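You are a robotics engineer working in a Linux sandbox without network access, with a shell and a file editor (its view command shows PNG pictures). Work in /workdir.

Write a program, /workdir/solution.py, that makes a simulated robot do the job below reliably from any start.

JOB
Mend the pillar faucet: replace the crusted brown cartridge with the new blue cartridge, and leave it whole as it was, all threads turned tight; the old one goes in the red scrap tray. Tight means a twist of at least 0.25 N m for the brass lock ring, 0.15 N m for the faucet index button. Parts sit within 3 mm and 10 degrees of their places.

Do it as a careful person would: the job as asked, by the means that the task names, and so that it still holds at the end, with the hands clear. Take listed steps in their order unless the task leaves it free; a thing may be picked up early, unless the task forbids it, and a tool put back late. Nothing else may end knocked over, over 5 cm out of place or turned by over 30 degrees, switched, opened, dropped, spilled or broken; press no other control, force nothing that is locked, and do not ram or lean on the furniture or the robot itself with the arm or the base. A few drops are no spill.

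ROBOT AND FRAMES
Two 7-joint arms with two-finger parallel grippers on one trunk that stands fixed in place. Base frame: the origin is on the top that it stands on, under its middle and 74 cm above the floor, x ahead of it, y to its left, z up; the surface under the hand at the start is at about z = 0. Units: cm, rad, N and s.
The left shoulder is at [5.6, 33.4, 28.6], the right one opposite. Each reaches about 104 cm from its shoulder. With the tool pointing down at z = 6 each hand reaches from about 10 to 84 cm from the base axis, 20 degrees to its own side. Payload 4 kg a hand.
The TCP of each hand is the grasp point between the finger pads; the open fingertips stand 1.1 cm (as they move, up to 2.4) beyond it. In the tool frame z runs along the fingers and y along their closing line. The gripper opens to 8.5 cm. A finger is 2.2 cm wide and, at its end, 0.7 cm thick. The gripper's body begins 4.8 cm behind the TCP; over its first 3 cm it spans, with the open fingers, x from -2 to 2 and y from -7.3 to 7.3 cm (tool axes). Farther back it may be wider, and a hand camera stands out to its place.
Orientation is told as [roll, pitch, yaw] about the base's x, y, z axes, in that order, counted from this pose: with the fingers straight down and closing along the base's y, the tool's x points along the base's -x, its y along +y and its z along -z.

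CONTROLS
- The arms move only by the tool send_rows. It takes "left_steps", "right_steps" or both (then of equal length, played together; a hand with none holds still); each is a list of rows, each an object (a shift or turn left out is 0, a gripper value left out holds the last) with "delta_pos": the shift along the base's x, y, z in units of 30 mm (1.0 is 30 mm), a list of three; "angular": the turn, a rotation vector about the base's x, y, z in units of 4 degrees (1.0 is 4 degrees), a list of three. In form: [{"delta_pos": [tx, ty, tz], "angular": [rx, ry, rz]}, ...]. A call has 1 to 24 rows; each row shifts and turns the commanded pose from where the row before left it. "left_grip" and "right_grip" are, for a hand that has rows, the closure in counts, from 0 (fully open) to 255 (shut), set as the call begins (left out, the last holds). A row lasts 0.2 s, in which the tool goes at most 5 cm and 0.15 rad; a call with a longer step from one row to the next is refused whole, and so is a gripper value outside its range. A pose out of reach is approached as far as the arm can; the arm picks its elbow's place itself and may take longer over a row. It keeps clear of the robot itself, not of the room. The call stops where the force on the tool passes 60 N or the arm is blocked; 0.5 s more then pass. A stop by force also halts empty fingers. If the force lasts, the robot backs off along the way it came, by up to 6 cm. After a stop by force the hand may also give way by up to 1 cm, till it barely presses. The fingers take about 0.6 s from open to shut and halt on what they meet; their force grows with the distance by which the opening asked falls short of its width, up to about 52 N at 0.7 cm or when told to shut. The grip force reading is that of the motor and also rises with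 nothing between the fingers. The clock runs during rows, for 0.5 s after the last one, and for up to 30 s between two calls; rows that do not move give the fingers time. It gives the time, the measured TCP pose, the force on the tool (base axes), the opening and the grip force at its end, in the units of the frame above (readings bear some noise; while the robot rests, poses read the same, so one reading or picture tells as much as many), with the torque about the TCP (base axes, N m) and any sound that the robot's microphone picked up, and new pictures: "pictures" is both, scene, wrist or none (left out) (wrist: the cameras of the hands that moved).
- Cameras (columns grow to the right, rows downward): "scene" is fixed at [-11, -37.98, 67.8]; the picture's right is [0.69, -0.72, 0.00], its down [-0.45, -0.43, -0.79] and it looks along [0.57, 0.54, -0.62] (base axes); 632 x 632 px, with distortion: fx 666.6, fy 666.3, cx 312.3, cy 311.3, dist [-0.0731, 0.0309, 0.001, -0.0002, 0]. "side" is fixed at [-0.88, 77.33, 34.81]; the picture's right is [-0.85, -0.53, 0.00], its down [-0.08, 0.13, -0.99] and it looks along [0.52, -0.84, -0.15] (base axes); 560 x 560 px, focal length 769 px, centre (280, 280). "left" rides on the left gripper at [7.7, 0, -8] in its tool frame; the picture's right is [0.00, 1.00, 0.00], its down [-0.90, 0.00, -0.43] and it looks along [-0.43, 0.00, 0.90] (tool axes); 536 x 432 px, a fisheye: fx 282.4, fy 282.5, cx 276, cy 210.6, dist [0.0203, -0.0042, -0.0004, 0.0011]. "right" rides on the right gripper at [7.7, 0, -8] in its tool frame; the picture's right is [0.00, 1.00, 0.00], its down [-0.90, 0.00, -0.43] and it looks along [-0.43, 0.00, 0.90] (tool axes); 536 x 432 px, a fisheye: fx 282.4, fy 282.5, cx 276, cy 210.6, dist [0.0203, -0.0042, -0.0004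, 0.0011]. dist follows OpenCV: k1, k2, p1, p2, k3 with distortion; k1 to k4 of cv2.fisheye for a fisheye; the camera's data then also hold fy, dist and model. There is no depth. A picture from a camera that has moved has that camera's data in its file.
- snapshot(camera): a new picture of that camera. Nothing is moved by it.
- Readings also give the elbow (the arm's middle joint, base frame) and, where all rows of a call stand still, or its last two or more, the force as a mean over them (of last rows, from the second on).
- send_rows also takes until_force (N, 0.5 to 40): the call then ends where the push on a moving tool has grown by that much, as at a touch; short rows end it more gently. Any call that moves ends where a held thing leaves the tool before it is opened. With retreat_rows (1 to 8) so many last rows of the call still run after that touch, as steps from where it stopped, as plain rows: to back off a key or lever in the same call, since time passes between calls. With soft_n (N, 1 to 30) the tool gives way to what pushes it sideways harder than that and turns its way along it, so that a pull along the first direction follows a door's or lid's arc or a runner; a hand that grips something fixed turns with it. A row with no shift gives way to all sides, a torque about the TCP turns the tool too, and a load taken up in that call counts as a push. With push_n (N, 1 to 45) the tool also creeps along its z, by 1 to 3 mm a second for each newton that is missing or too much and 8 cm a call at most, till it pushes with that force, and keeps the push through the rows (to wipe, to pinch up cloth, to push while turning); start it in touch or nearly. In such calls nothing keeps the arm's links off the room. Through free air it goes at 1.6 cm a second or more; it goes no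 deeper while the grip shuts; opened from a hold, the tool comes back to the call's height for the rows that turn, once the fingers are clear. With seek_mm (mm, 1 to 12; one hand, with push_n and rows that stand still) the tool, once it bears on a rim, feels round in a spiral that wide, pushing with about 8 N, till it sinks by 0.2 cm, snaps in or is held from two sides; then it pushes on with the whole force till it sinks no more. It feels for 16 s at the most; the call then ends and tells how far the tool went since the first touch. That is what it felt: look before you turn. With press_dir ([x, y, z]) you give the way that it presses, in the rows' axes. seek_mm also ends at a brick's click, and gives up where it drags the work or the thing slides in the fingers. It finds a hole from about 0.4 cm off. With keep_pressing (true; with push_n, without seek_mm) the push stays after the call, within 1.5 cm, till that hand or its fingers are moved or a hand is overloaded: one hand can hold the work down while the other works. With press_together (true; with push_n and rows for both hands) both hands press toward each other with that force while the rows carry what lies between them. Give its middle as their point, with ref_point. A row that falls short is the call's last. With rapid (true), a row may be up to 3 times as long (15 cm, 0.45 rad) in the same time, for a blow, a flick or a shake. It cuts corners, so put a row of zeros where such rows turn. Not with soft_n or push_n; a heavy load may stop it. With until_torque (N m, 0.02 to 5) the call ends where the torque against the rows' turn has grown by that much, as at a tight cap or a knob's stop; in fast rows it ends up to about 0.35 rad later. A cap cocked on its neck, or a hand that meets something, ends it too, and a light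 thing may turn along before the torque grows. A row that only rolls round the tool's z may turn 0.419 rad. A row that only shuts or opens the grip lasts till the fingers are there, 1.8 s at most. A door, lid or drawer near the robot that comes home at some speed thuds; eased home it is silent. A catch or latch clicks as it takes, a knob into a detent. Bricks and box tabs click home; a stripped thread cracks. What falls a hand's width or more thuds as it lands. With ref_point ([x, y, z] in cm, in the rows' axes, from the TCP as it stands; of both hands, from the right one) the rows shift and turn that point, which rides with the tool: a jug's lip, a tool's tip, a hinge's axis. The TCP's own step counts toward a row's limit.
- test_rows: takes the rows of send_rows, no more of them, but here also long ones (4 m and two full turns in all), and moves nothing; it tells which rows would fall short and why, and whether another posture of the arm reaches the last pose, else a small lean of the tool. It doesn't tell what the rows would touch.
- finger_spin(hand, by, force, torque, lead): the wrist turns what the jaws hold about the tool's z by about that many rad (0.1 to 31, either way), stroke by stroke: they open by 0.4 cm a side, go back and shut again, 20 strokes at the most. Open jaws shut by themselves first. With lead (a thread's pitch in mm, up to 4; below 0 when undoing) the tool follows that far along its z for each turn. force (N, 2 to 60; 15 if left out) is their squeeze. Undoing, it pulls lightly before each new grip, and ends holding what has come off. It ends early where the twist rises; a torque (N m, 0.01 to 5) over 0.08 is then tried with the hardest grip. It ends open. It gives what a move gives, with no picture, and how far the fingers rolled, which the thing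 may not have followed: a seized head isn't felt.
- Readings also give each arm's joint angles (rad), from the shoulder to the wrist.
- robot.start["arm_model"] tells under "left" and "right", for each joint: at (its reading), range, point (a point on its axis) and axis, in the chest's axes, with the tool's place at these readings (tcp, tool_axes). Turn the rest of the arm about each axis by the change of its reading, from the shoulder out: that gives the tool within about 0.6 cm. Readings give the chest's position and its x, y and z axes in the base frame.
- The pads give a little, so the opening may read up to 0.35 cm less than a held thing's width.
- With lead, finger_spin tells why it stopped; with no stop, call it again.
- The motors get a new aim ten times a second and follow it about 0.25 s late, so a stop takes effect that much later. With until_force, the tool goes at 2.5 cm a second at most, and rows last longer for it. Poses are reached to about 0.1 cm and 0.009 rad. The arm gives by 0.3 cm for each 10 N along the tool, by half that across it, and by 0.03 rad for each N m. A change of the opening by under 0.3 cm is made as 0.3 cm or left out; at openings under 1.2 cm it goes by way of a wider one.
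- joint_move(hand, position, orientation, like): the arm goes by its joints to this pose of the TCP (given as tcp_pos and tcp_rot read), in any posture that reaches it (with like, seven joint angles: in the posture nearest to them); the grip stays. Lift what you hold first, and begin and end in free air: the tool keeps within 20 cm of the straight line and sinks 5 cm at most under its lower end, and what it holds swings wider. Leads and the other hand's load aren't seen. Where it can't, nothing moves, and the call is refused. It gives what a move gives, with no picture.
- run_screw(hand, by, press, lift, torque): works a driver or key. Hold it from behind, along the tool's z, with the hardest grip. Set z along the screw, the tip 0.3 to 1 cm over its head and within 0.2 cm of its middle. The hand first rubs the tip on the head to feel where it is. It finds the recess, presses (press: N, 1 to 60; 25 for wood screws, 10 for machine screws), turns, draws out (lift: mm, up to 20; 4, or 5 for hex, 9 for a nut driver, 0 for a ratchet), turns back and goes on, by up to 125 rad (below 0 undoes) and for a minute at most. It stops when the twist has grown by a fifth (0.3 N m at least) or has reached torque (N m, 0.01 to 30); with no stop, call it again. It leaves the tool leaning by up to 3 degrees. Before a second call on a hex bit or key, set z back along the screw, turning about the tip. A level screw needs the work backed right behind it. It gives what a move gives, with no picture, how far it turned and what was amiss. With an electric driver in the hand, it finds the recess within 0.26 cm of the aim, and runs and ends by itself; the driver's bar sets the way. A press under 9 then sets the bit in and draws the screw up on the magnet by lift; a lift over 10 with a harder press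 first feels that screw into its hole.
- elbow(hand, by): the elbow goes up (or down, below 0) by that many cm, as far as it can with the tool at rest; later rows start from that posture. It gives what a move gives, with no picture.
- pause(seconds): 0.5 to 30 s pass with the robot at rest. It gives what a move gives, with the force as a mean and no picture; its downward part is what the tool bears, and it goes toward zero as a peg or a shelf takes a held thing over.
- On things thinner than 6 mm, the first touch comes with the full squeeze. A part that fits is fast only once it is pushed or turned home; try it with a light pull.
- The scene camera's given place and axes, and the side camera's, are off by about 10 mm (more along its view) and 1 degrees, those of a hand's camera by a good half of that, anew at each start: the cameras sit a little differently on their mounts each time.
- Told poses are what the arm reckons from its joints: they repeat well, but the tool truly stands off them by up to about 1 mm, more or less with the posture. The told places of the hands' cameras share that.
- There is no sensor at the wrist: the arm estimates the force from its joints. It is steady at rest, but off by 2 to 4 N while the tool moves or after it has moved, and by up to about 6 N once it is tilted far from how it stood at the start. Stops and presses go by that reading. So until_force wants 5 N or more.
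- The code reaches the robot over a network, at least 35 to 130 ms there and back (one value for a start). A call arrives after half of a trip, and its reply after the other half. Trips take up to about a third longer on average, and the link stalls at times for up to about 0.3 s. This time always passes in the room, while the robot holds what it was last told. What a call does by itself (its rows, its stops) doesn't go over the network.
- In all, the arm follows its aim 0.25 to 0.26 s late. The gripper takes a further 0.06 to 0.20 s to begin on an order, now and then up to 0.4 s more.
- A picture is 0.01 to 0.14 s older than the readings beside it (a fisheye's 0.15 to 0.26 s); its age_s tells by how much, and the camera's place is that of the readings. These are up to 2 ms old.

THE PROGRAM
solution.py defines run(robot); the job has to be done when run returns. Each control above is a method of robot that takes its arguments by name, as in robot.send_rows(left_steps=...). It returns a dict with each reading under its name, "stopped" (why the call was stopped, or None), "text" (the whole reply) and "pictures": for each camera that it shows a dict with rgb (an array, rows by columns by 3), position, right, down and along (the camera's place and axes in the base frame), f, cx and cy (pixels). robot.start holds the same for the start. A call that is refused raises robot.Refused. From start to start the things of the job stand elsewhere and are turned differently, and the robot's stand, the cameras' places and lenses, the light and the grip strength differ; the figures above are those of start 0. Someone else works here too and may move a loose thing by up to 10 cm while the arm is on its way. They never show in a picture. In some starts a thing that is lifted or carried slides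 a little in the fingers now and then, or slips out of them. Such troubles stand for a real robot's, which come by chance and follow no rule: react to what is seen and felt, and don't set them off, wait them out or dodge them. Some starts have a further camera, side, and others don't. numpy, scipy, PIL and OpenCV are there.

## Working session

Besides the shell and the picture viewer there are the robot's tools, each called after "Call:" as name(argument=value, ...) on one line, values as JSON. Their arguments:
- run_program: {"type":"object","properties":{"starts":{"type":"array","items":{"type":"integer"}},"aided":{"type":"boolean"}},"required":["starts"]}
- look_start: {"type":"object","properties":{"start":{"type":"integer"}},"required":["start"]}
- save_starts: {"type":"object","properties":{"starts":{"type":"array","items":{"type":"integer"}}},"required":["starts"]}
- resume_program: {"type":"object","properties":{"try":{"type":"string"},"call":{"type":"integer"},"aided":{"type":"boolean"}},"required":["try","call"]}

Start 0 reads:
time: 0.0
left_tcp_pos: [45.42, 29.92, 37.75]
left_tcp_rot: [0.0, -0.002, 0.002]
left_contact_force: [-0.1, 0.3, -0.1]
left_ft_torque: [-0.05, -0.01, 0.0]
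left_gripper_width: 8.5
left_grip_force: 0.0
left_joint angles: [-0.768, 0.503, -1.41, 1.388, 0.497, 1.653, 2.566]
left_elbow: [19.41, 47.5, 65.8]
right_tcp_pos: [44.38, -12.06, 30.42]
right_tcp_rot: [0.0, 0.0, 0.0]
right_contact_force: [0.0, 0.0, 0.0]
right_ft_torque: [0.0, 0.0, -0.01]
right_gripper_width: 8.5
right_grip_force: 0.1
right_joint angles: [0.044, 0.393, -0.668, 1.468, 0.244, 1.367, 2.417]
right_elbow: [21.7, -33.01, 67.61]
chest position: [0.03, -0.01, 28.6]
chest axes: [[1.0, 0.0, 0.0], [0.0, 1.0, 0.0], [0.0, 0.0, 1.0]]
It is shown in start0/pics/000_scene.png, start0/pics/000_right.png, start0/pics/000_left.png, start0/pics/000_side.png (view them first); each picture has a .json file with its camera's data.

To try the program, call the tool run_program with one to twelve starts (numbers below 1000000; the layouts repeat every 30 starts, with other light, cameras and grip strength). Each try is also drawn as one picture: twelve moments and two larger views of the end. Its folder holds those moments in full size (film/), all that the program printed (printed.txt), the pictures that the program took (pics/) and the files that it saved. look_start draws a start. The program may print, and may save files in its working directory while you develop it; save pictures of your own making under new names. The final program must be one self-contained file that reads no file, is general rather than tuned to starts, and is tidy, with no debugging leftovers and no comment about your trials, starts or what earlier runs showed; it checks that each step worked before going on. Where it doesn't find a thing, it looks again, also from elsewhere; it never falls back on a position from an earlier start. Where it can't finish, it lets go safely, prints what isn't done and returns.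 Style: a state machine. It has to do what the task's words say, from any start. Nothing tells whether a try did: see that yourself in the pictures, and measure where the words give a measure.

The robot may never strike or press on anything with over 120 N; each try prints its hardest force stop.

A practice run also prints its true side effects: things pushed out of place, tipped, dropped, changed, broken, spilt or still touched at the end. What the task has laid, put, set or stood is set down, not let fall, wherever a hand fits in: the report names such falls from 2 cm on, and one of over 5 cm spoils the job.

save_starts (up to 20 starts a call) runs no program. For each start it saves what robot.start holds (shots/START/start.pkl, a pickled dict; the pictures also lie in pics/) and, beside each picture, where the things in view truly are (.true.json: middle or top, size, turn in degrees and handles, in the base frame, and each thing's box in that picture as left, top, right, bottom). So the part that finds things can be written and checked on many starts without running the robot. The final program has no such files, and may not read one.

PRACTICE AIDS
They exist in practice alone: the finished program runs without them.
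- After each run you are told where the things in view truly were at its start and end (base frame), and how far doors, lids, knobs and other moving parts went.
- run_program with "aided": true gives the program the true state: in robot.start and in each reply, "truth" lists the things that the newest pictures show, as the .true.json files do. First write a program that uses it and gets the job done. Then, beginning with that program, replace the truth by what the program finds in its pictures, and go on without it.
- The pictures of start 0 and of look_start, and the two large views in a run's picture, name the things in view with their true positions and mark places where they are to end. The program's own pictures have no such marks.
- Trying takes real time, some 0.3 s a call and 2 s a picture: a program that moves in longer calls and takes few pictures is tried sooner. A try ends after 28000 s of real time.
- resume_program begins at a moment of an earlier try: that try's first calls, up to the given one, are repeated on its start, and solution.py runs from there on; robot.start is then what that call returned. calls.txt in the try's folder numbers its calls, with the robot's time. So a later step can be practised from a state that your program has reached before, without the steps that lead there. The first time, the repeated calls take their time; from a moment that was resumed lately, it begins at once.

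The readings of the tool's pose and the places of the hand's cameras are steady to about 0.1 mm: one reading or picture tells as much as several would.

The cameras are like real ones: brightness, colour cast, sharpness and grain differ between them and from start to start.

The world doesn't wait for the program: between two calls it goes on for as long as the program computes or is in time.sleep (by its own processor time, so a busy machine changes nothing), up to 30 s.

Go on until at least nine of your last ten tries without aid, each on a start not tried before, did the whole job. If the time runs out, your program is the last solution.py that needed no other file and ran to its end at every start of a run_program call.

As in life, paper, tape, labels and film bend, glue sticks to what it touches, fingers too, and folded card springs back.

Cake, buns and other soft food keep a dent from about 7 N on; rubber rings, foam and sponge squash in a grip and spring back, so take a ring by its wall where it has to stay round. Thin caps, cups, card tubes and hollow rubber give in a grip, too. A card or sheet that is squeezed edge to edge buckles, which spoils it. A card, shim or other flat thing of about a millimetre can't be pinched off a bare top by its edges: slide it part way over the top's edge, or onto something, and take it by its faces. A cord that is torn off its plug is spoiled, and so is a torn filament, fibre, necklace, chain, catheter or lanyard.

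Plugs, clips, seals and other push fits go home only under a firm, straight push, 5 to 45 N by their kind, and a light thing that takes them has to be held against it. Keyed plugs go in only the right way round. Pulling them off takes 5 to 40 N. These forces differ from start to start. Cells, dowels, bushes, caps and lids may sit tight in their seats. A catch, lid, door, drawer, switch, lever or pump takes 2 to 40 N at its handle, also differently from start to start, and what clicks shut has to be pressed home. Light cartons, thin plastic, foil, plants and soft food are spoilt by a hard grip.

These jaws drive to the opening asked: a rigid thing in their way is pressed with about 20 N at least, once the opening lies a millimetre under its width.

```bash
cd /workdir; ls -laR . | head -60; nproc; free -g; python3 -c "import cv2, numpy, scipy; print(cv2.__version__, numpy.__version__, scipy.__version__)"; pip list 2>/dev/null
```

```text
.:
total 16
drwxr-xr-x  4 agent agent 4096 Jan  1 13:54 .
drwxr-xr-x 22 root  root  4096 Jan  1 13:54 ..
drwxr-xr-x  2 agent agent 4096 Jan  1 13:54 pics
drwxr-xr-x  3 agent agent 4096 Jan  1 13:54 start0

./pics:
total 8
drwxr-xr-x 2 agent agent 4096 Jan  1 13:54 .
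drwxr-xr-x 4 agent agent 4096 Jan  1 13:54 ..

./start0:
total 12
drwxr-xr-x 3 agent agent 4096 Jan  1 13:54 .
drwxr-xr-x 4 agent agent 4096 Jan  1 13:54 ..
drwxr-xr-x 2 agent agent 4096 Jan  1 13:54 pics

./start0/pics:
total 1760
drwxr-xr-x 2 agent agent   4096 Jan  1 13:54 .
drwxr-xr-x 3 agent agent   4096 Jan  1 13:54 ..
-rw-r--r-- 1 agent agent    269 Jan  1  1970 000_left.json
-rw-r--r-- 1 agent agent 352746 Jan  1  1970 000_left.png
-rw-r--r-- 1 agent agent    270 Jan  1  1970 000_right.json
-rw-r--r-- 1 agent agent 302414 Jan  1  1970 000_right.png
-rw-r--r-- 1 agent agent    273 Jan  1  1970 000_scene.json
-rw-r--r-- 1 agent agent 545613 Jan  1  1970 000_scene.png
-rw-r--r-- 1 agent agent    195 Jan  1  1970 000_side.json
-rw-r--r-- 1 agent agent 565880 Jan  1  1970 000_side.png
2
               total        used        free      shared  buff/cache   available
Mem:               3           0           3           0           0           3
Swap:              0           0           0
4.12.0 2.3.5 1.16.1
```

View /workdir/start0/pics/000_scene.png

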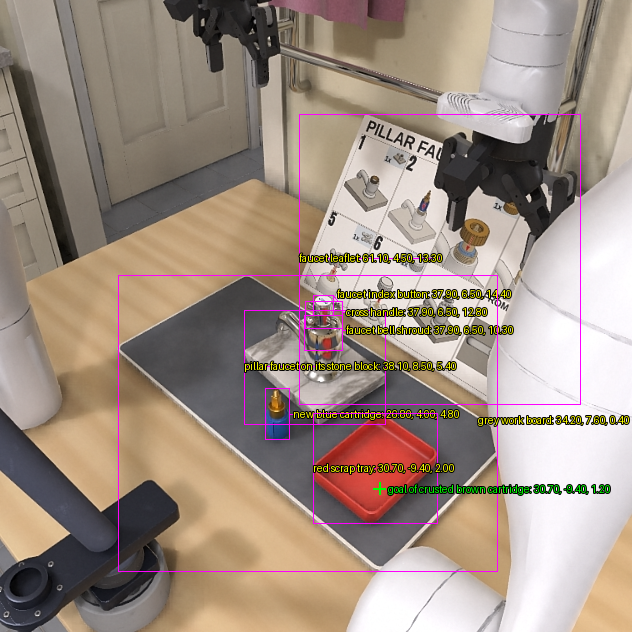

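View /workdir/start0/pics/000_right.png

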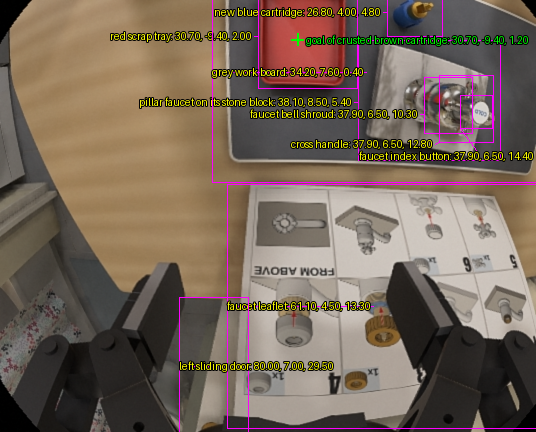

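View /workdir/start0/pics/000_left.png

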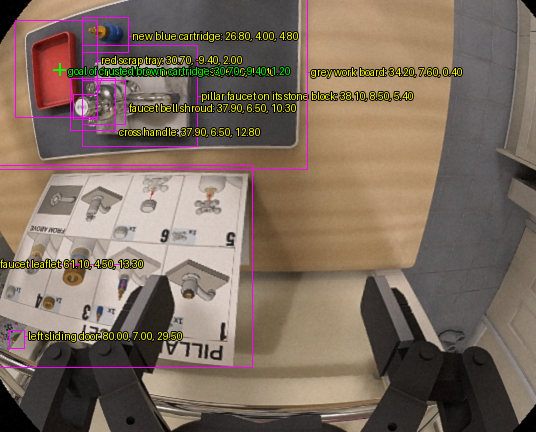

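View /workdir/start0/pics/000_side.png

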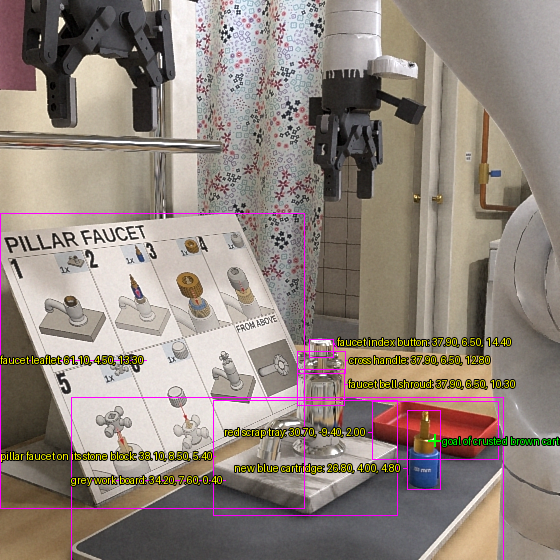

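Call:
save_starts(starts=[0,1,2,3,4,5,6,7,8,9,10,11,12,13,14,15,16,17,18,19])

```text
shots/0: start.pkl, pics/000_scene.true.json, pics/000_right.true.json, pics/000_left.true.json, pics/000_side.true.json
shots/1: start.pkl, pics/000_scene.true.json, pics/000_right.true.json, pics/000_left.true.json, pics/000_side.true.json
shots/2: start.pkl, pics/000_scene.true.json, pics/000_right.true.json, pics/000_left.true.json, pics/000_side.true.json
shots/3: start.pkl, pics/000_scene.true.json, pics/000_right.true.json, pics/000_left.true.json, pics/000_side.true.json
shots/4: start.pkl, pics/000_scene.true.json, pics/000_right.true.json, pics/000_left.true.json, pics/000_side.true.json
shots/5: start.pkl, pics/000_scene.true.json, pics/000_right.true.json, pics/000_left.true.json, pics/000_side.true.json
shots/6: start.pkl, pics/000_scene.true.json, pics/000_right.true.json, pics/000_left.true.json, pics/000_side.true.json
shots/7: start.pkl, pics/000_scene.true.json, pics/000_right.true.json, pics/000_left.true.json, pics/000_side.true.json
shots/8: start.pkl, pics/000_scene.true.json, pics/000_right.true.json, pics/000_left.true.json, pics/000_side.true.json
shots/9: start.pkl, pics/000_scene.true.json, pics/000_right.true.json, pics/000_left.true.json, pics/000_side.true.json
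shots/10: start.pkl, pics/000_scene.true.json, pics/000_right.true.json, pics/000_left.true.json, pics/000_side.true.json
shots/11: start.pkl, pics/000_scene.true.json, pics/000_right.true.json, pics/000_left.true.json, pics/000_side.true.json
shots/12: start.pkl, pics/000_scene.true.json, pics/000_right.true.json, pics/000_left.true.json, pics/000_side.true.json
shots/13: start.pkl, pics/000_scene.true.json, pics/000_right.true.json, pics/000_left.true.json, pics/000_side.true.json
shots/14: start.pkl, pics/000_scene.true.json, pics/000_right.true.json, pics/000_left.true.json, pics/000_side.true.json
shots/15: start.pkl, pics/000_scene.true.json, pics/000_right.true.json, pics/000_left.true.json, pics/000_side.true.json
shots/16: start.pkl, pics/000_scene.true.json, pics/000_right.true.json, pics/000_left.true.json, pics/000_side.true.json
shots/17: start.pkl, pics/000_scene.true.json, pics/000_right.true.json, pics/000_left.true.json, pics/000_side.true.json
shots/18: start.pkl, pics/000_scene.true.json, pics/000_right.true.json, pics/000_left.true.json, pics/000_side.true.json
shots/19: start.pkl, pics/000_scene.true.json, pics/000_right.true.json, pics/000_left.true.json, pics/000_side.true.json
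```

```bash
cd /workdir; cat start0/pics/*.json; ls; ls shots shots/0 shots/0/pics
```

```text
{"position": [37.81, 29.92, 45.78], "right": [0.0004, 1.0, -0.0018], "down": [0.9017, 0.0005, 0.4324], "along": [0.4324, -0.0018, -0.9017], "f": 282.4, "cx": 276.0, "cy": 210.6, "fy": 282.5, "dist": [0.0203, -0.0042, -0.0004, 0.0011], "model": "fisheye", "age_s": 0.19}{"position": [36.71, -12.06, 38.36], "right": [0.0018, 1.0, -0.0014], "down": [0.9022, -0.001, 0.4312], "along": [0.4312, -0.002, -0.9022], "f": 282.4, "cx": 276.0, "cy": 210.6, "fy": 282.5, "dist": [0.0203, -0.0042, -0.0004, 0.0011], "model": "fisheye", "age_s": 0.237}{"position": [-11.0, -37.98, 67.8], "right": [0.6915, -0.7224, 0.0], "down": [-0.4469, -0.4278, -0.7857], "along": [0.5676, 0.5433, -0.6186], "f": 666.6, "cx": 312.3, "cy": 311.3, "fy": 666.3, "dist": [-0.0731, 0.0309, 0.001, -0.0002, 0], "model": "radial", "age_s": 0.035}{"position": [-0.88, 77.33, 34.81], "right": [-0.849, -0.5285, 0.0], "down": [-0.0804, 0.1291, -0.9884], "along": [0.5223, -0.8391, -0.1521], "f": 769.3, "cx": 280.0, "cy": 280.0, "age_s": 0.029}pics
shots
start0
shots:
0
1
10
11
12
13
14
15
16
17
18
19
2
3
4
5
6
7
8
9

shots/0:
pics
start.pkl

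shots/0/pics:
000_left.json
000_left.png
000_left.true.json
000_right.json
000_right.png
000_right.true.json
000_scene.json
000_scene.png
000_scene.true.json
000_side.json
000_side.png
000_side.true.json
```

Call:
save_starts(starts=[20,21,22,23,24,25,26,27,28,29])

```text
shots/20: start.pkl, pics/000_scene.true.json, pics/000_right.true.json, pics/000_left.true.json, pics/000_side.true.json
shots/21: start.pkl, pics/000_scene.true.json, pics/000_right.true.json, pics/000_left.true.json, pics/000_side.true.json
shots/22: start.pkl, pics/000_scene.true.json, pics/000_right.true.json, pics/000_left.true.json, pics/000_side.true.json
shots/23: start.pkl, pics/000_scene.true.json, pics/000_right.true.json, pics/000_left.true.json, pics/000_side.true.json
shots/24: start.pkl, pics/000_scene.true.json, pics/000_right.true.json, pics/000_left.true.json, pics/000_side.true.json
shots/25: start.pkl, pics/000_scene.true.json, pics/000_right.true.json, pics/000_left.true.json, pics/000_side.true.json
shots/26: start.pkl, pics/000_scene.true.json, pics/000_right.true.json, pics/000_left.true.json, pics/000_side.true.json
shots/27: start.pkl, pics/000_scene.true.json, pics/000_right.true.json, pics/000_left.true.json, pics/000_side.true.json
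shots/28: start.pkl, pics/000_scene.true.json, pics/000_right.true.json, pics/000_left.true.json, pics/000_side.true.json
shots/29: start.pkl, pics/000_scene.true.json, pics/000_right.true.json, pics/000_left.true.json, pics/000_side.true.json
```

```bash
cd /workdir; cat shots/0/pics/000_scene.true.json; echo; python3 -c "
import pickle
d=pickle.load(open('shots/0/start.pkl','rb'))
for k,v in d.items():
    if k=='pictures':
        for c,p in v.items(): print(c,{kk:(vv if kk!='rgb' else vv.shape) for kk,vv in p.items()})
    else: print(k,v)
"
```

```text
{"time_s": 0.0, "things": [{"name": "pillar faucet on its stone block", "centre": [38.1, 8.5, 5.4], "size": [17.0, 12.4, 9.2], "yaw": -96.0, "tilt": 0, "foot_top_z": [0.8, 10.0], "box": [244, 310, 385, 424]}, {"name": "new blue cartridge", "centre": [26.8, 4.0, 4.8], "size": [3.3, 3.0, 7.9], "yaw": -163.0, "tilt": 0, "foot_top_z": [0.8, 8.7], "box": [265, 388, 289, 439]}, {"name": "cross handle", "centre": [37.9, 6.5, 12.8], "size": [5.8, 5.8, 1.8], "yaw": -96.0, "tilt": 0, "foot_top_z": [11.9, 13.7], "box": [305, 301, 342, 328]}, {"name": "faucet bell shroud", "centre": [37.9, 6.5, 10.3], "size": [5.1, 5.1, 3.0], "yaw": -96.0, "tilt": 0, "foot_top_z": [8.8, 11.8], "box": [304, 315, 342, 350]}, {"name": "faucet index button", "centre": [37.9, 6.5, 14.4], "size": [2.6, 2.6, 1.4], "yaw": -96.0, "tilt": 0, "foot_top_z": [13.7, 15.1], "box": [313, 295, 333, 315]}, {"name": "red scrap tray", "top": [30.7, -9.4, 1.2], "size": [9.0, 12.0], "yaw": -90.0}, {"name": "faucet leaflet", "centre": [61.1, 4.5, 13.3], "size": [42.0, 19.3, 26.5], "yaw": -92.0, "tilt": 0, "foot_top_z": [0.0, 26.5], "box": [299, 114, 580, 404]}, {"name": "red scrap tray", "centre": [30.7, -9.4, 2.0], "size": [10.0, 13.0, 2.4], "yaw": -90.0, "tilt": 0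, "foot_top_z": [0.8, 3.2], "box": [313, 413, 437, 523]}, {"name": "grey work board", "centre": [34.2, 7.6, 0.4], "size": [53.0, 27.0, 0.8], "yaw": -90.0, "tilt": 0, "foot_top_z": [0.0, 0.8], "box": [118, 275, 497, 571]}, {"name": "left sliding door", "centre": [80.0, 7.0, 29.5], "handles": [[83.5, -21.2, 24.0], [76.5, -21.2, 24.0]], "moves": "slides", "axis": [0.0, 1.0, 0.0], "now": 51.9, "shut_open": [0.0, 51.9]}]}
stopped None
text time: 0.0
left_tcp_pos: [45.42, 29.92, 37.75]
left_tcp_rot: [0.0, -0.002, 0.002]
left_contact_force: [-0.1, 0.3, -0.1]
left_ft_torque: [-0.05, -0.01, 0.0]
left_gripper_width: 8.5
left_grip_force: 0.0
left_joint angles: [-0.768, 0.503, -1.41, 1.388, 0.497, 1.653, 2.566]
left_elbow: [19.41, 47.5, 65.8]
right_tcp_pos: [44.38, -12.06, 30.42]
right_tcp_rot: [0.0, 0.0, 0.0]
right_contact_force: [0.0, 0.0, 0.0]
right_ft_torque: [0.0, 0.0, -0.01]
right_gripper_width: 8.5
right_grip_force: 0.1
right_joint angles: [0.044, 0.393, -0.668, 1.468, 0.244, 1.367, 2.417]
right_elbow: [21.7, -33.01, 67.61]
chest position: [0.03, -0.01, 28.6]
chest axes: [[1.0, 0.0, 0.0], [0.0, 1.0, 0.0], [0.0, 0.0, 1.0]]
time 0.0
left_tcp_pos [45.42, 29.92, 37.75]
left_tcp_rot [0.0, -0.002, 0.002]
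left_contact_force [-0.1, 0.3, -0.1]
left_ft_torque [-0.05, -0.01, 0.0]
left_gripper_width 8.5
left_grip_force 0.0
left_joint angles [-0.768, 0.503, -1.41, 1.388, 0.497, 1.653, 2.566]
left_elbow [19.41, 47.5, 65.8]
right_tcp_pos [44.38, -12.06, 30.42]
right_tcp_rot [0.0, 0.0, 0.0]
right_contact_force [0.0, 0.0, 0.0]
right_ft_torque [0.0, 0.0, -0.01]
right_gripper_width 8.5
right_grip_force 0.1
right_joint angles [0.044, 0.393, -0.668, 1.468, 0.244, 1.367, 2.417]
right_elbow [21.7, -33.01, 67.61]
chest position [0.03, -0.01, 28.6]
chest axes [[1.0, 0.0, 0.0], [0.0, 1.0, 0.0], [0.0, 0.0, 1.0]]
scene {'position': array([-11.  , -37.98,  67.8 ]), 'right': array([ 0.6915, -0.7224,  0.    ]), 'down': array([-0.4469, -0.4278, -0.7857]), 'along': array([ 0.5676,  0.5433, -0.6186]), 'f': 666.6, 'cx': 312.3, 'cy': 311.3, 'fy': 666.3, 'dist': array([-0.0731,  0.0309,  0.001 , -0.0002,  0.    ]), 'model': 'radial', 'age_s': 0.035, 'rgb': (632, 632, 3)}
right {'position': array([ 36.71, -12.06,  38.36]), 'right': array([ 0.0018,  1.    , -0.0014]), 'down': array([ 0.9022, -0.001 ,  0.4312]), 'along': array([ 0.4312, -0.002 , -0.9022]), 'f': 282.4, 'cx': 276.0, 'cy': 210.6, 'fy': 282.5, 'dist': array([ 0.0203, -0.0042, -0.0004,  0.0011]), 'model': 'fisheye', 'age_s': 0.237, 'rgb': (432, 536, 3)}
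left {'position': array([37.81, 29.92, 45.78]), 'right': array([ 4.0e-04,  1.0e+00, -1.8e-03]), 'down': array([9.017e-01, 5.000e-04, 4.324e-01]), 'along': array([ 0.4324, -0.0018, -0.9017]), 'f': 282.4, 'cx': 276.0, 'cy': 210.6, 'fy': 282.5, 'dist': array([ 0.0203, -0.0042, -0.0004,  0.0011]), 'model': 'fisheye', 'age_s': 0.19, 'rgb': (432, 536, 3)}
side {'position': array([-0.88, 77.33, 34.81]), 'right': array([-0.849 , -0.5285,  0.    ]), 'down': array([-0.0804,  0.1291, -0.9884]), 'along': array([ 0.5223, -0.8391, -0.1521]), 'f': 769.3, 'cx': 280.0, 'cy': 280.0, 'age_s': 0.029, 'rgb': (560, 560, 3)}
arm_model {'left': {'at': [-0.76847, 0.50196, -1.41058, 1.38823, 0.49707, 1.653, 2.56581], 'range': [[-3.05433, 3.05433], [-2.19911, 2.19911], [-3.05433, 3.05433], [0.03491, 2.53073], [-3.05433, 3.05433], [-2.04204, 2.04204], [-3.05433, 3.05433]], 'point': [[6.0, 33.0, -12.83], [5.63, 33.39, 0.0], [12.46, 40.88, 18.45], [19.41, 47.46, 37.19], [36.52, 35.71, 39.24], [45.37, 29.96, 40.13], [45.39, 29.93, 23.38]], 'axis': [[0.0, 0.0, -1.0], [-0.695, 0.719, 0.0], [0.346, 0.3344, 0.8766], [0.5114, 0.7161, -0.475], [0.8364, -0.5417, 0.0837], [0.5436, 0.8393, 0.0001], [0.0015, -0.0008, -1.0]], 'slides': [False, False, False, False, False, False, False], 'tcp': [45.41, 29.92, 9.18], 'tool_axes': [[-1.0, -0.001, -0.0015], [-0.001, 1.0, -0.0008], [0.0015, -0.0008, -1.0]]}, 'right': {'at': [0.04416, 0.392, -0.66759, 1.468, 0.24435, 1.36589, 2.41676], 'range': [[-3.05433, 3.05433], [-2.19911, 2.19911], [-3.05433, 3.05433], [0.03491, 2.53073], [-3.05433, 3.05433], [-2.04204, 2.04204], [-3.05433, 3.05433]], 'point': [[6.0, -33.0, -12.83], [6.02, -33.54, 0.0], [14.08, -33.82, 19.45], [21.73, -32.98, 39.04], [36.62, -18.97, 34.94], [44.38, -12.09, 32.79], [44.37, -12.08, 16.04]], 'axis':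 [[0.0, 0.0, 1.0], [-0.0441, 0.999, 0.0], [-0.3817, -0.0168, -0.9241], [-0.6062, 0.7593, 0.2365], [-0.7332, -0.6488, 0.2037], [-0.6627, 0.7489, -0.0003], [-0.0001, 0.0003, 1.0]], 'slides': [False, False, False, False, False, False, False], 'tcp': [44.37, -12.08, 1.84], 'tool_axes': [[-1.0, 0.0004, -0.0001], [0.0004, 1.0, -0.0003], [0.0001, -0.0003, -1.0]]}}
```

View /workdir/shots/0/pics/000_side.png

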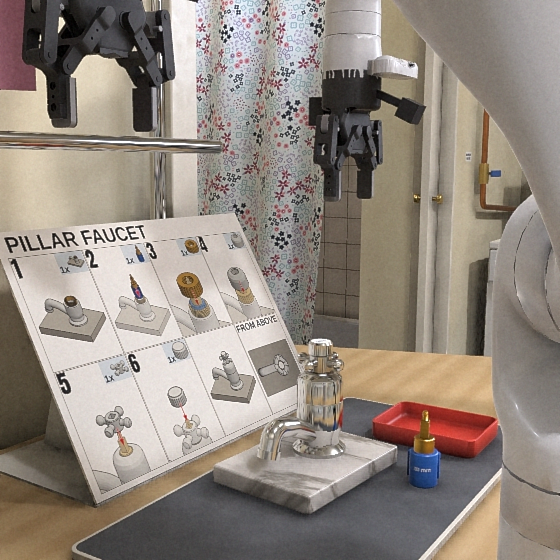

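```bash
cd /workdir; cat > tabl.py <<'E'
import json,pickle,glob
for s in range(30):
    d=pickle.load(open(f'shots/{s}/start.pkl','rb'))
    T={}
    for f in glob.glob(f'shots/{s}/pics/*.true.json'):
        for t in json.load(open(f))['things']:
            if 'centre' in t: T[t['name']]=t
    print('==',s,list(d['pictures']),d['left_tcp_pos'],d['right_tcp_pos'], d['pictures']['scene']['position'])
    for n,t in sorted(T.items()):
        if 'size' in t and n not in('faucet bell shroud',): print('   ',n,t['centre'],t['size'],t['yaw'],t['tilt'],t['foot_top_z'])
E
python3 tabl.py | head -100
```

```text
== 0 ['scene', 'right', 'left', 'side'] [45.42, 29.92, 37.75] [44.38, -12.06, 30.42] [-11.   -37.98  67.8 ]
    cross handle [37.9, 6.5, 12.8] [5.8, 5.8, 1.8] -96.0 0 [11.9, 13.7]
    faucet index button [37.9, 6.5, 14.4] [2.6, 2.6, 1.4] -96.0 0 [13.7, 15.1]
    faucet leaflet [61.1, 4.5, 13.3] [42.0, 19.3, 26.5] -92.0 0 [0.0, 26.5]
    grey work board [34.2, 7.6, 0.4] [53.0, 27.0, 0.8] -90.0 0 [0.0, 0.8]
    new blue cartridge [26.8, 4.0, 4.8] [3.3, 3.0, 7.9] -163.0 0 [0.8, 8.7]
    pillar faucet on its stone block [38.1, 8.5, 5.4] [17.0, 12.4, 9.2] -96.0 0 [0.8, 10.0]
    red scrap tray [30.7, -9.4, 2.0] [10.0, 13.0, 2.4] -90.0 0 [0.8, 3.2]
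== 1 ['scene', 'right', 'left', 'side'] [48.1, 36.07, 29.48] [36.86, -7.44, 33.95] [ 6.23 65.75 79.48]
    cross handle [27.2, 8.9, 12.8] [5.8, 5.8, 1.8] -92.0 0 [11.9, 13.7]
    crusted brown cartridge [27.2, 8.9, 10.7] [3.3, 3.0, 7.9] -92.0 0 [6.8, 14.7]
    faucet index button [27.2, 8.9, 14.4] [2.6, 2.6, 1.4] -92.0 0 [13.7, 15.1]
    faucet leaflet [61.5, 2.4, 13.3] [42.0, 19.3, 26.5] -89.0 0 [0.0, 26.5]
    grey work board [32.0, 12.1, 0.4] [53.0, 27.0, 0.8] -87.0 0 [0.0, 0.8]
    new blue cartridge [22.6, 31.0, 4.8] [3.3, 3.0, 7.9] 138.0 0 [0.8, 8.7]
    pillar faucet on its stone block [27.2, 10.9, 5.4] [17.0, 12.4, 9.2] -92.0 0 [0.8, 10.0]
    red scrap tray [29.5, -5.1, 2.0] [10.0, 13.0, 2.4] -87.0 0 [0.8, 3.2]
== 2 ['scene', 'right', 'left', 'side'] [44.26, 31.49, 29.05] [36.47, -9.12, 38.32] [-13.82 -40.    65.32]
    cross handle [33.0, 7.3, 12.8] [5.8, 5.8, 1.8] -84.0 0 [11.9, 13.7]
    faucet index button [33.0, 7.3, 14.4] [2.6, 2.6, 1.4] -84.0 0 [13.7, 15.1]
    faucet leaflet [61.4, 9.3, 13.3] [42.0, 19.3, 26.5] -89.0 0 [0.0, 26.5]
    grey work board [31.6, 8.9, 0.4] [53.0, 27.0, 0.8] -97.0 0 [0.0, 0.8]
    new blue cartridge [25.9, 29.3, 4.8] [3.3, 3.0, 7.9] 68.0 0 [0.8, 8.7]
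    pillar faucet on its stone block [32.8, 9.3, 5.4] [17.0, 12.4, 9.2] -84.0 0 [0.8, 10.0]
    red scrap tray [26.0, -7.5, 2.0] [10.0, 13.0, 2.4] -97.0 0 [0.8, 3.2]
== 3 ['scene', 'right', 'left', 'side'] [39.36, 23.85, 29.59] [36.92, -7.02, 39.19] [-10.05 -32.11  77.01]
    cross handle [32.0, 9.5, 12.8] [5.8, 5.8, 1.8] -115.0 0 [11.9, 13.7]
    faucet index button [32.0, 9.5, 14.4] [2.6, 2.6, 1.4] -115.0 0 [13.7, 15.1]
    faucet leaflet [61.2, 15.4, 13.3] [42.0, 19.3, 26.5] -88.0 0 [0.0, 26.5]
    grey work board [31.5, 11.8, 0.4] [53.0, 27.0, 0.8] -95.0 0 [0.0, 0.8]
    new blue cartridge [23.4, 26.8, 4.8] [3.3, 3.0, 7.9] 47.0 0 [0.8, 8.7]
    pillar faucet on its stone block [32.9, 11.3, 5.4] [17.0, 12.4, 9.2] -115.0 0 [0.8, 10.0]
    red scrap tray [26.5, -4.9, 2.0] [10.0, 13.0, 2.4] -95.0 0 [0.8, 3.2]
== 4 ['scene', 'right', 'left', 'side'] [47.84, 25.81, 32.08] [44.63, -11.01, 30.95] [ -6.26 -28.73  81.59]
    cross handle [30.1, 7.7, 12.8] [5.8, 5.8, 1.8] -79.0 0 [11.9, 13.7]
    faucet index button [30.1, 7.7, 14.4] [2.6, 2.6, 1.4] -79.0 0 [13.7, 15.1]
    faucet leaflet [54.7, 8.3, 13.3] [42.0, 19.3, 26.5] -89.0 0 [0.0, 26.5]
    grey work board [27.7, 9.1, 0.4] [53.0, 27.0, 0.8] -88.0 0 [0.0, 0.8]
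    new blue cartridge [18.6, 23.0, 4.8] [3.3, 3.0, 7.9] -77.0 0 [0.8, 8.7]
    pillar faucet on its stone block [29.7, 9.6, 5.4] [17.0, 12.4, 9.2] -79.0 0 [0.8, 10.0]
    red scrap tray [24.7, -8.0, 2.0] [10.0, 13.0, 2.4] -88.0 0 [0.8, 3.2]
== 5 ['scene', 'right', 'left', 'side'] [38.47, 25.25, 32.44] [37.01, -6.85, 34.96] [-13.22 -38.43  71.76]
    cross handle [33.1, 6.1, 12.8] [5.8, 5.8, 1.8] -69.0 0 [11.9, 13.7]
    faucet index button [33.1, 6.1, 14.4] [2.6, 2.6, 1.4] -69.0 0 [13.7, 15.1]
    faucet leaflet [58.8, 14.6, 13.3] [42.0, 19.3, 26.5] -89.0 0 [0.0, 26.5]
    grey work board [32.4, 7.6, 0.4] [53.0, 27.0, 0.8] -93.0 0 [0.0, 0.8]
    new blue cartridge [24.4, 25.2, 4.8] [3.3, 3.0, 7.9] 178.0 0 [0.8, 8.7]
    pillar faucet on its stone block [32.4, 7.9, 5.4] [17.0, 12.4, 9.2] -69.0 0 [0.8, 10.0]
    red scrap tray [28.2, -9.2, 2.0] [10.0, 13.0, 2.4] -93.0 0 [0.8, 3.2]
== 6 ['scene', 'right', 'left', 'side'] [40.2, 36.65, 37.85] [36.89, -7.3, 39.74] [ -7.22 -29.79  76.54]
    cross handle [31.4, 10.3, 12.8] [5.8, 5.8, 1.8] -92.0 0 [11.9, 13.7]
    faucet index button [31.4, 10.3, 14.4] [2.6, 2.6, 1.4] -92.0 0 [13.7, 15.1]
    faucet leaflet [60.9, 16.6, 13.3] [42.0, 19.3, 26.5] -93.0 0 [0.0, 26.5]
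    grey work board [32.0, 10.6, 0.4] [53.0, 27.0, 0.8] -85.0 0 [0.0, 0.8]
    new blue cartridge [23.6, 29.7, 4.8] [3.3, 3.0, 7.9] 70.0 0 [0.8, 8.7]
    pillar faucet on its stone block [31.4, 12.3, 5.4] [17.0, 12.4, 9.2] -92.0 0 [0.8, 10.0]
    red scrap tray [30.0, -6.6, 2.0] [10.0, 13.0, 2.4] -85.0 0 [0.8, 3.2]
== 7 ['scene', 'right', 'left', 'side'] [48.52, 24.51, 29.48] [43.03, -16.25, 31.76] [-47.44  98.48 123.19]
    cross handle [29.2, 5.3, 12.8] [5.8, 5.8, 1.8] -86.0 0 [11.9, 13.7]
    faucet index button [29.2, 5.3, 14.4] [2.6, 2.6, 1.4] -86.0 0 [13.7, 15.1]
    faucet leaflet [56.3, 16.5, 13.3] [42.0, 19.3, 26.5] -90.0 0 [0.0, 26.5]
    grey work board [29.0, 4.8, 0.4] [53.0, 27.0, 0.8] -88.0 0 [0.0, 0.8]
    new blue cartridge [19.3, 5.5, 4.8] [3.3, 3.0, 7.9] 176.0 0 [0.8, 8.7]
    pillar faucet on its stone block [29.0, 7.3, 5.4] [17.0, 12.4, 9.2] -86.0 0 [0.8, 10.0]
    red scrap tray [26.2, -12.3, 2.0] [10.0, 13.0, 2.4] -88.0 0 [0.8, 3.2]
== 8 ['scene', 'right', 'left', 'side'] [47.48, 40.95, 32.24] [37.6, 0.53, 33.9] [-12.51 -35.34  67.22]
    cross handle [30.4, 13.8, 12.8] [5.8, 5.8, 1.8] -111.0 0 [11.9, 13.7]
    faucet index button [30.4, 13.8, 14.4] [2.6, 2.6, 1.4] -111.0 0 [13.7, 15.1]
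    faucet leaflet [54.5, 12.2, 13.3] [42.0, 19.3, 26.5] -88.0 0 [0.0, 26.5]
    grey work board [28.7, 14.9, 0.4] [53.0, 27.0, 0.8] -89.0 0 [0.0, 0.8]
    new blue cartridge [16.3, 22.9, 4.8] [3.3, 3.0, 7.9] -153.0 0 [0.8, 8.7]
    pillar faucet on its stone block [31.2, 15.7, 5.4] [17.0, 12.4, 9.2] -111.0 0 [0.8, 10.0]
    red scrap tray [25.4, -2.2, 2.0] [10.0, 13.0, 2.4] -89.0 0 [0.8, 3.2]
== 9 ['scene', 'right', 'left', 'side'] [37.07, 27.22, 35.99] [43.97, -13.48, 34.02] [-34.26 -52.01  96.17]
    cross handle [32.0, 7.2, 12.8] [5.8, 5.8, 1.8] -82.0 0 [11.9, 13.7]
    faucet index button [32.0, 7.2, 14.4] [2.6, 2.6, 1.4] -82.0 0 [13.7, 15.1]
    faucet leaflet [59.5, 26.3, 13.3] [42.0, 19.3, 26.5] -89.0 0 [0.0, 26.5]
    grey work board [32.6, 10.5, 0.4] [53.0, 27.0, 0.8] -88.0 0 [0.0, 0.8]
    new blue cartridge [23.3, 27.1, 4.8] [3.3, 3.0, 7.9] 20.0 0 [0.8, 8.7]
    pillar faucet on its stone block [31.7, 9.2, 5.4] [17.0, 12.4, 9.2] -82.0 0 [0.8, 10.0]
    red scrap tray [29.8, -6.7, 2.0] [10.0, 13.0, 2.4] -88.0 0 [0.8, 3.2]
== 10 ['scene', 'right', 'left', 'side'] [42.08, 34.38, 32.82] [37.36, -3.9, 35.4] [ 7.81 76.7  58.73]
    cross handle [36.3, 10.0, 12.8] [5.8, 5.8, 1.8] -81.0 0 [11.9, 13.7]
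    faucet index button [36.3, 10.0, 14.4] [2.6, 2.6, 1.4] -81.0 0 [13.7, 15.1]
    faucet leaflet [60.5, 5.7, 13.3] [42.0, 19.3, 26.5] -90.0 0 [0.0, 26.5]
    grey work board [32.3, 9.6, 0.4] [53.0, 27.0, 0.8] -86.0 0 [0.0, 0.8]
    new blue cartridge [20.7, 7.1, 4.8] [3.3, 3.0, 7.9] -138.0 0 [0.8, 8.7]
    pillar faucet on its stone block [36.0, 12.0, 5.4] [17.0, 12.4, 9.2] -81.0 0 [0.8, 10.0]
    red scrap tray [30.0, -7.6, 2.0] [10.0, 13.0, 2.4] -86.0 0 [0.8, 3.2]
== 11 ['scene', 'right', 'left', 'side'] [40.97, 35.82, 29.24] [37.59, -2.13, 33.21] [-7.02 55.83 80.9 ]
    cross handle [30.9, 11.2, 12.8] [5.8, 5.8, 1.8] -94.0 0 [11.9, 13.7]
    faucet index button [30.9, 11.2, 14.4] [2.6, 2.6, 1.4] -94.0 0 [13.7, 15.1]
    faucet leaflet [56.0, 12.2, 13.3] [42.0, 19.3, 26.5] -88.0 0 [0.0, 26.5]
    grey work board [28.5, 13.3, 0.4] [53.0, 27.0, 0.8] -94.0 0 [0.0, 0.8]
    new blue cartridge [23.6, 37.1, 4.8] [3.3, 3.0, 7.9] -125.0 0 [0.8, 8.7]
    pillar faucet on its stone block [31.1, 13.2, 5.4] [17.0, 12.4, 9.2] -94.0 0 [0.8, 10.0]
    red scrap tray [23.9, -3.4, 2.0] [10.0, 13.0, 2.4] -94.0 0 [0.8, 3.2]
== 12 ['scene', 'right', 'left', 'side'] [42.44, 17.66, 35.2] [42.14, -18.45, 33.26] [14.72 64.82 58.25]
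    cross handle [31.0, -0.7, 12.8] [5.8, 5.8, 1.8] -85.0 0 [11.9, 13.7]
    faucet index button [31.0, -0.7, 14.4] [2.6, 2.6, 1.4] -85.0 0 [13.7, 15.1]Traceback (most recent call last):
  File "/workdir/tabl.py", line 10, in <module>
    if 'size' in t and n not in('faucet bell shroud',): print('   ',n,t['centre'],t['size'],t['yaw'],t['tilt'],t['foot_top_z'])
                                                        ~~~~~^^^^^^^^^^^^^^^^^^^^^^^^^^^^^^^^^^^^^^^^^^^^^^^^^^^^^^^^^^^^^^^^^^
BrokenPipeError: [Errno 32] Broken pipe
```

```bash
cd /workdir; mkdir -p v; python3 -c "
from PIL import Image
for k in range(3):
    W=Image.new('RGB',(4*480,3*480))
    for i in range(10):
        s=k*10+i
        W.paste(Image.open(f'shots/{s}/pics/000_scene.png').resize((480,480)),(480*(i%4),480*(i//4)))
    W.save(f'v/scenes{k}.png')
"
```

```text
(no output)
```

View /workdir/v/scenes0.png

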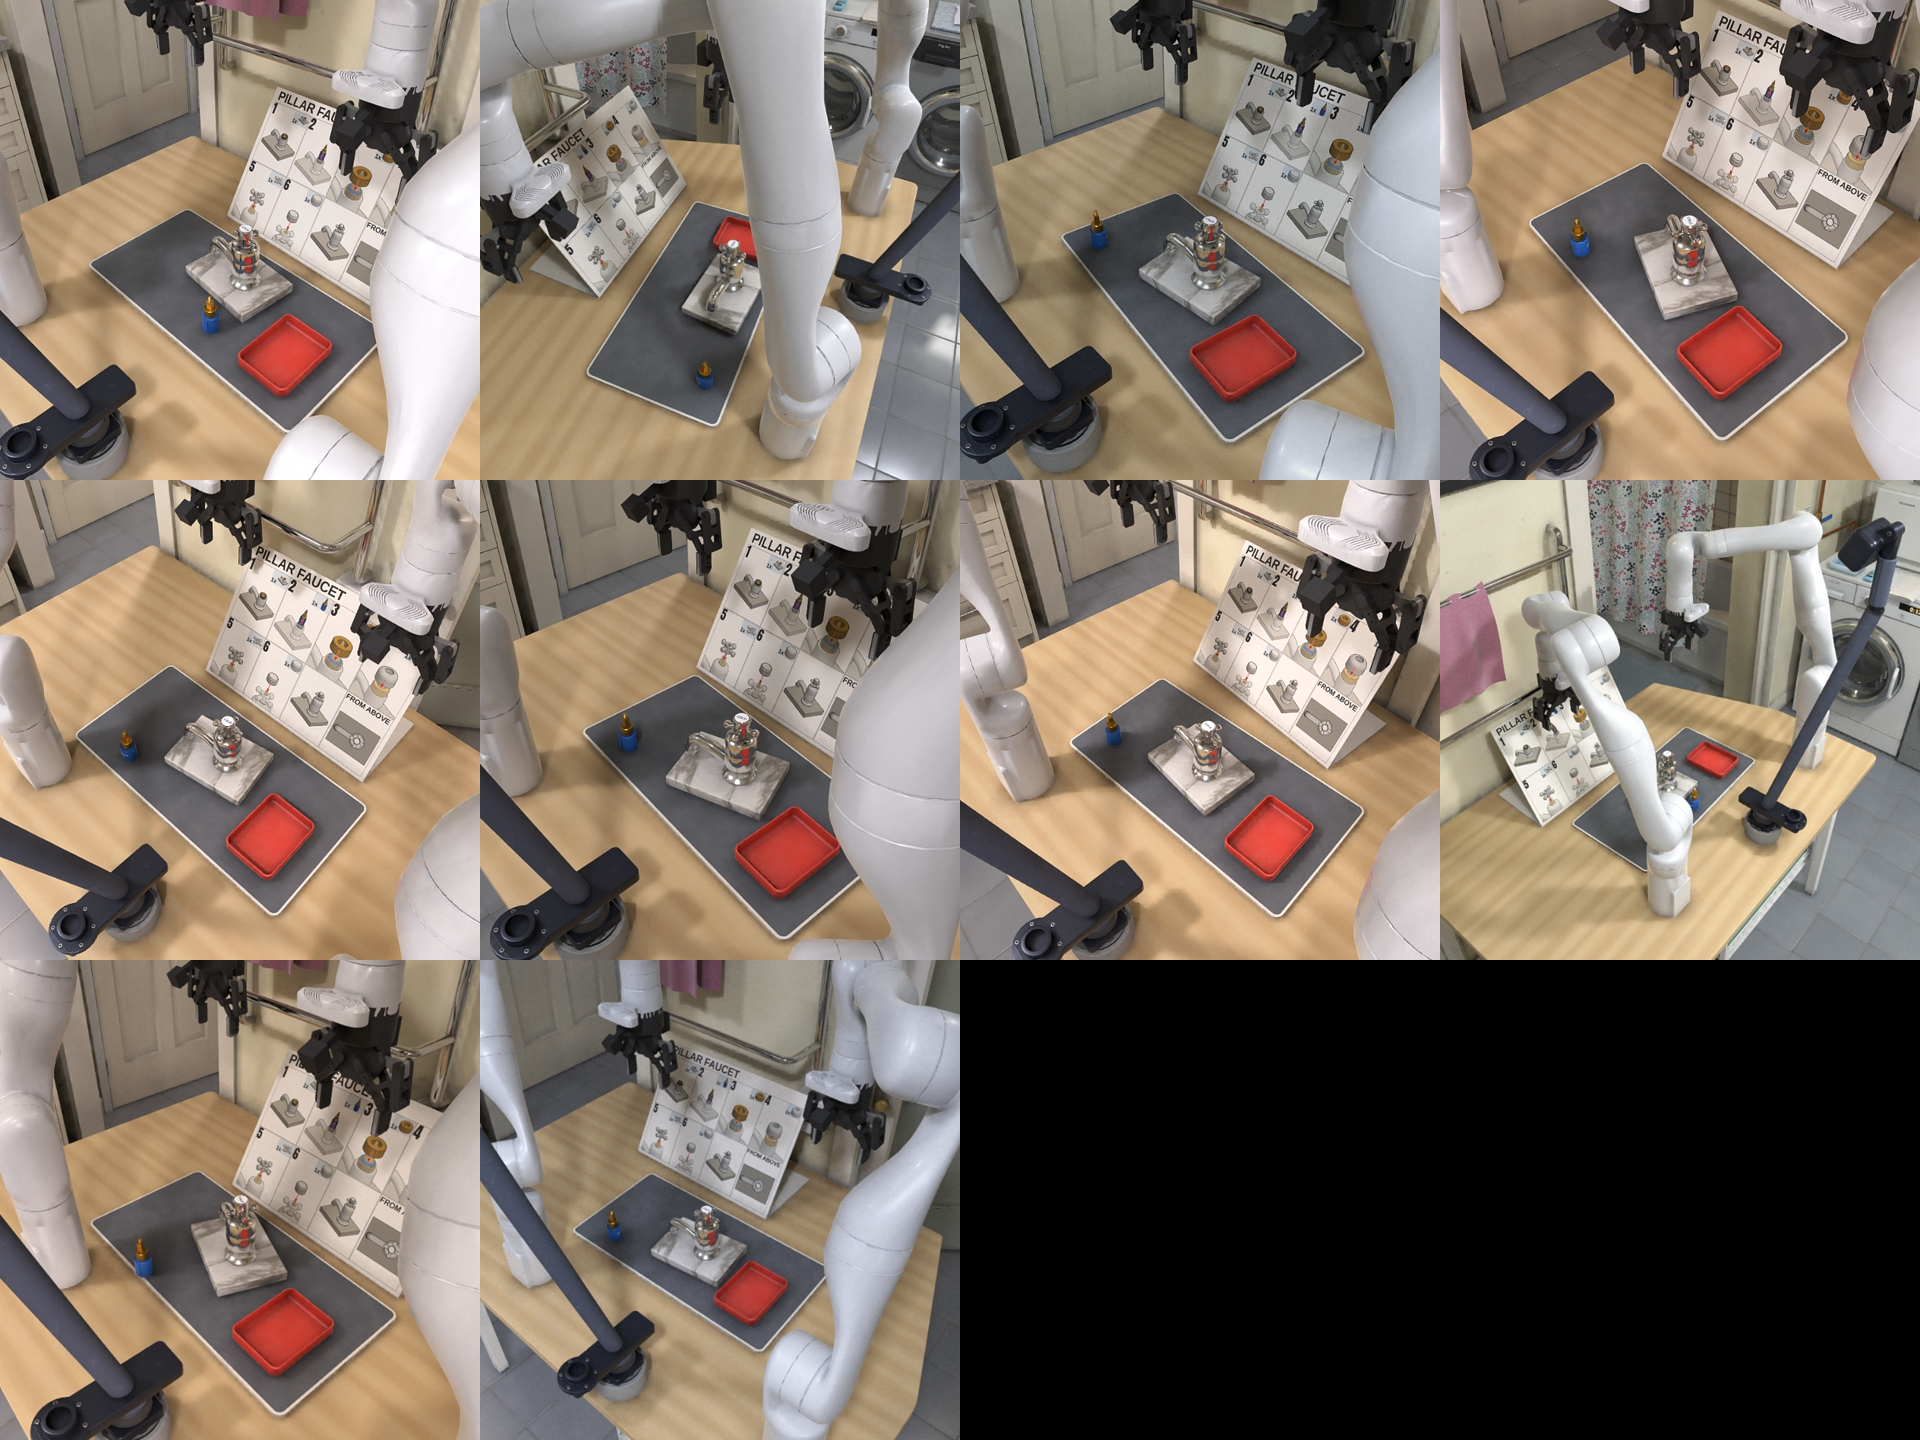

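```bash
cd /workdir; cat > tabl.py <<'E'
import json,pickle,glob
names=set()
for s in range(30):
    d=pickle.load(open(f'shots/{s}/start.pkl','rb'))
    T={}
    for f in glob.glob(f'shots/{s}/pics/*.true.json'):
        for t in json.load(open(f))['things']:
            if 'centre' in t: T[t['name']]=t; names.add(t['name'])
    g=lambda n:(f"{T[n]['centre'][0]:5.1f},{T[n]['centre'][1]:5.1f},{T[n]['yaw']:5.0f}" if n in T else '-')
    print(s,len(d['pictures']),'btn',g('faucet index button'),T['faucet index button']['foot_top_z'][1],'new',g('new blue cartridge'),'tray',g('red scrap tray'),'brd',g('grey work board'),'leaf',g('faucet leaflet'))
    for n in ('brass lock ring',):
        if n in T: print(T[n])
print(names)
E
python3 tabl.py
```

```text
0 4 btn  37.9,  6.5,  -96 15.1 new  26.8,  4.0, -163 tray  30.7, -9.4,  -90 brd  34.2,  7.6,  -90 leaf  61.1,  4.5,  -92
1 4 btn  27.2,  8.9,  -92 15.1 new  22.6, 31.0,  138 tray  29.5, -5.1,  -87 brd  32.0, 12.1,  -87 leaf  61.5,  2.4,  -89
2 4 btn  33.0,  7.3,  -84 15.1 new  25.9, 29.3,   68 tray  26.0, -7.5,  -97 brd  31.6,  8.9,  -97 leaf  61.4,  9.3,  -89
3 4 btn  32.0,  9.5, -115 15.1 new  23.4, 26.8,   47 tray  26.5, -4.9,  -95 brd  31.5, 11.8,  -95 leaf  61.2, 15.4,  -88
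4 4 btn  30.1,  7.7,  -79 15.1 new  18.6, 23.0,  -77 tray  24.7, -8.0,  -88 brd  27.7,  9.1,  -88 leaf  54.7,  8.3,  -89
5 4 btn  33.1,  6.1,  -69 15.1 new  24.4, 25.2,  178 tray  28.2, -9.2,  -93 brd  32.4,  7.6,  -93 leaf  58.8, 14.6,  -89
6 4 btn  31.4, 10.3,  -92 15.1 new  23.6, 29.7,   70 tray  30.0, -6.6,  -85 brd  32.0, 10.6,  -85 leaf  60.9, 16.6,  -93
7 4 btn  29.2,  5.3,  -86 15.1 new  19.3,  5.5,  176 tray  26.2,-12.3,  -88 brd  29.0,  4.8,  -88 leaf  56.3, 16.5,  -90
8 4 btn  30.4, 13.8, -111 15.1 new  16.3, 22.9, -153 tray  25.4, -2.2,  -89 brd  28.7, 14.9,  -89 leaf  54.5, 12.2,  -88
9 4 btn  32.0,  7.2,  -82 15.1 new  23.3, 27.1,   20 tray  29.8, -6.7,  -88 brd  32.6, 10.5,  -88 leaf  59.5, 26.3,  -89
10 4 btn  36.3, 10.0,  -81 15.1 new  20.7,  7.1, -138 tray  30.0, -7.6,  -86 brd  32.3,  9.6,  -86 leaf  60.5,  5.7,  -90
11 4 btn  30.9, 11.2,  -94 15.1 new  23.6, 37.1, -125 tray  23.9, -3.4,  -94 brd  28.5, 13.3,  -94 leaf  56.0, 12.2,  -88
12 4 btn  31.0, -0.7,  -85 15.1 new  22.7, 17.1,  137 tray  31.0,-14.1,  -87 brd  33.6,  3.0,  -87 leaf  61.4,  0.7,  -90
13 4 btn  19.1, -2.7,  -83 15.1 new  16.7, 12.0,   38 tray  21.0,-17.7,  -87 brd  23.7, -0.6,  -87 leaf  51.1, -9.2,  -91
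14 4 btn  34.6, -8.9,  -90 15.1 new  25.8, 15.4,  132 tray  28.5,-22.1,  -94 brd  33.0, -5.4,  -94 leaf  61.9, -7.8,  -91
15 4 btn  20.6, -3.7,  -99 15.1 new  18.0, 12.6,  110 tray  20.8,-17.4,  -89 brd - leaf  50.9, -5.2,  -92
16 4 btn  29.3, 10.5,  -91 15.1 new  23.1, 31.2,   24 tray  28.2, -3.3,  -94 brd  33.0, 13.4,  -94 leaf  61.4, 12.7,  -89
17 4 btn  35.2,  1.7,  -84 15.1 new  25.8, 21.6,  -31 tray  26.4,-12.2,  -97 brd  32.0,  4.2,  -97 leaf  59.9, 11.0,  -90
18 4 btn  31.7,  6.3,  -81 15.1 new  26.5, 31.2,   10 tray  28.9, -8.4,  -93 brd  33.2,  8.4,  -93 leaf  60.6, 15.2,  -94
19 4 btn  23.2,  6.8,  -89 15.1 new  31.2, 30.3,   24 tray  23.5, -8.4,  -94 brd  28.1,  8.3,  -94 leaf  55.9,  6.9,  -91
20 4 btn  28.8,  7.9,  -68 15.1 new  16.3, 10.2,  -96 tray  25.1, -7.8,  -86 brd  27.3,  9.4,  -86 leaf  55.0, 20.7,  -91
21 4 btn  26.8,  7.2, -110 15.1 new  15.7, 19.7,  165 tray  24.4, -7.2,  -90 brd  28.0,  9.8,  -90 leaf  55.6,  2.3,  -94
22 4 btn  26.2, -0.7,  -97 15.1 new  25.3, 17.7,  -12 tray  23.9,-18.1,  -91 brd  27.6, -1.1,  -91 leaf  55.0, -2.5,  -94
23 4 btn  32.3,  5.3,  -89 15.1 new  21.1, 22.4, -101 tray  29.4, -8.5,  -91 brd  33.2,  8.4,  -91 leaf  59.4,  6.1,  -91
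24 4 btn  31.4,  7.6, -101 15.1 new  20.2, 14.6, -133 tray  26.3, -6.6,  -96 brd  31.6, 10.0,  -96 leaf  60.6,  8.4,  -89
25 4 btn  32.8,  4.9,  -78 15.1 new  21.6, 22.8, -174 tray  30.0,-10.4,  -85 brd  32.0,  6.8,  -85 leaf  59.9, 21.4,  -90
26 4 btn  29.6,  7.5,  -86 15.1 new  15.2, 12.3,  160 tray  23.8, -8.4,  -92 brd  27.8,  8.5,  -92 leaf  55.4,  4.3,  -88
27 4 btn  27.1,  4.7,  -95 15.1 new  24.4, 22.0,   11 tray  24.4, -9.1,  -93 brd  28.8,  7.7,  -93 leaf  55.7,  6.4,  -88
28 4 btn  35.3,  2.0,  -91 15.1 new  22.8, 19.1, -111 tray  31.2,-14.4,  -89 brd  34.4,  2.6,  -89 leaf  60.7,  2.3,  -87
29 4 btn  36.0, 11.2,  -89 15.1 new  22.3, 29.2,  -87 tray  29.4, -6.0,  -92 brd  33.6, 10.9,  -92 leaf  61.0, 12.4,  -93
{'faucet leaflet', 'red scrap tray', 'grey work board', 'faucet index button', 'cross handle', 'left sliding door', 'pillar faucet on its stone block', 'new blue cartridge', 'faucet bell shroud', 'crusted brown cartridge'}
```

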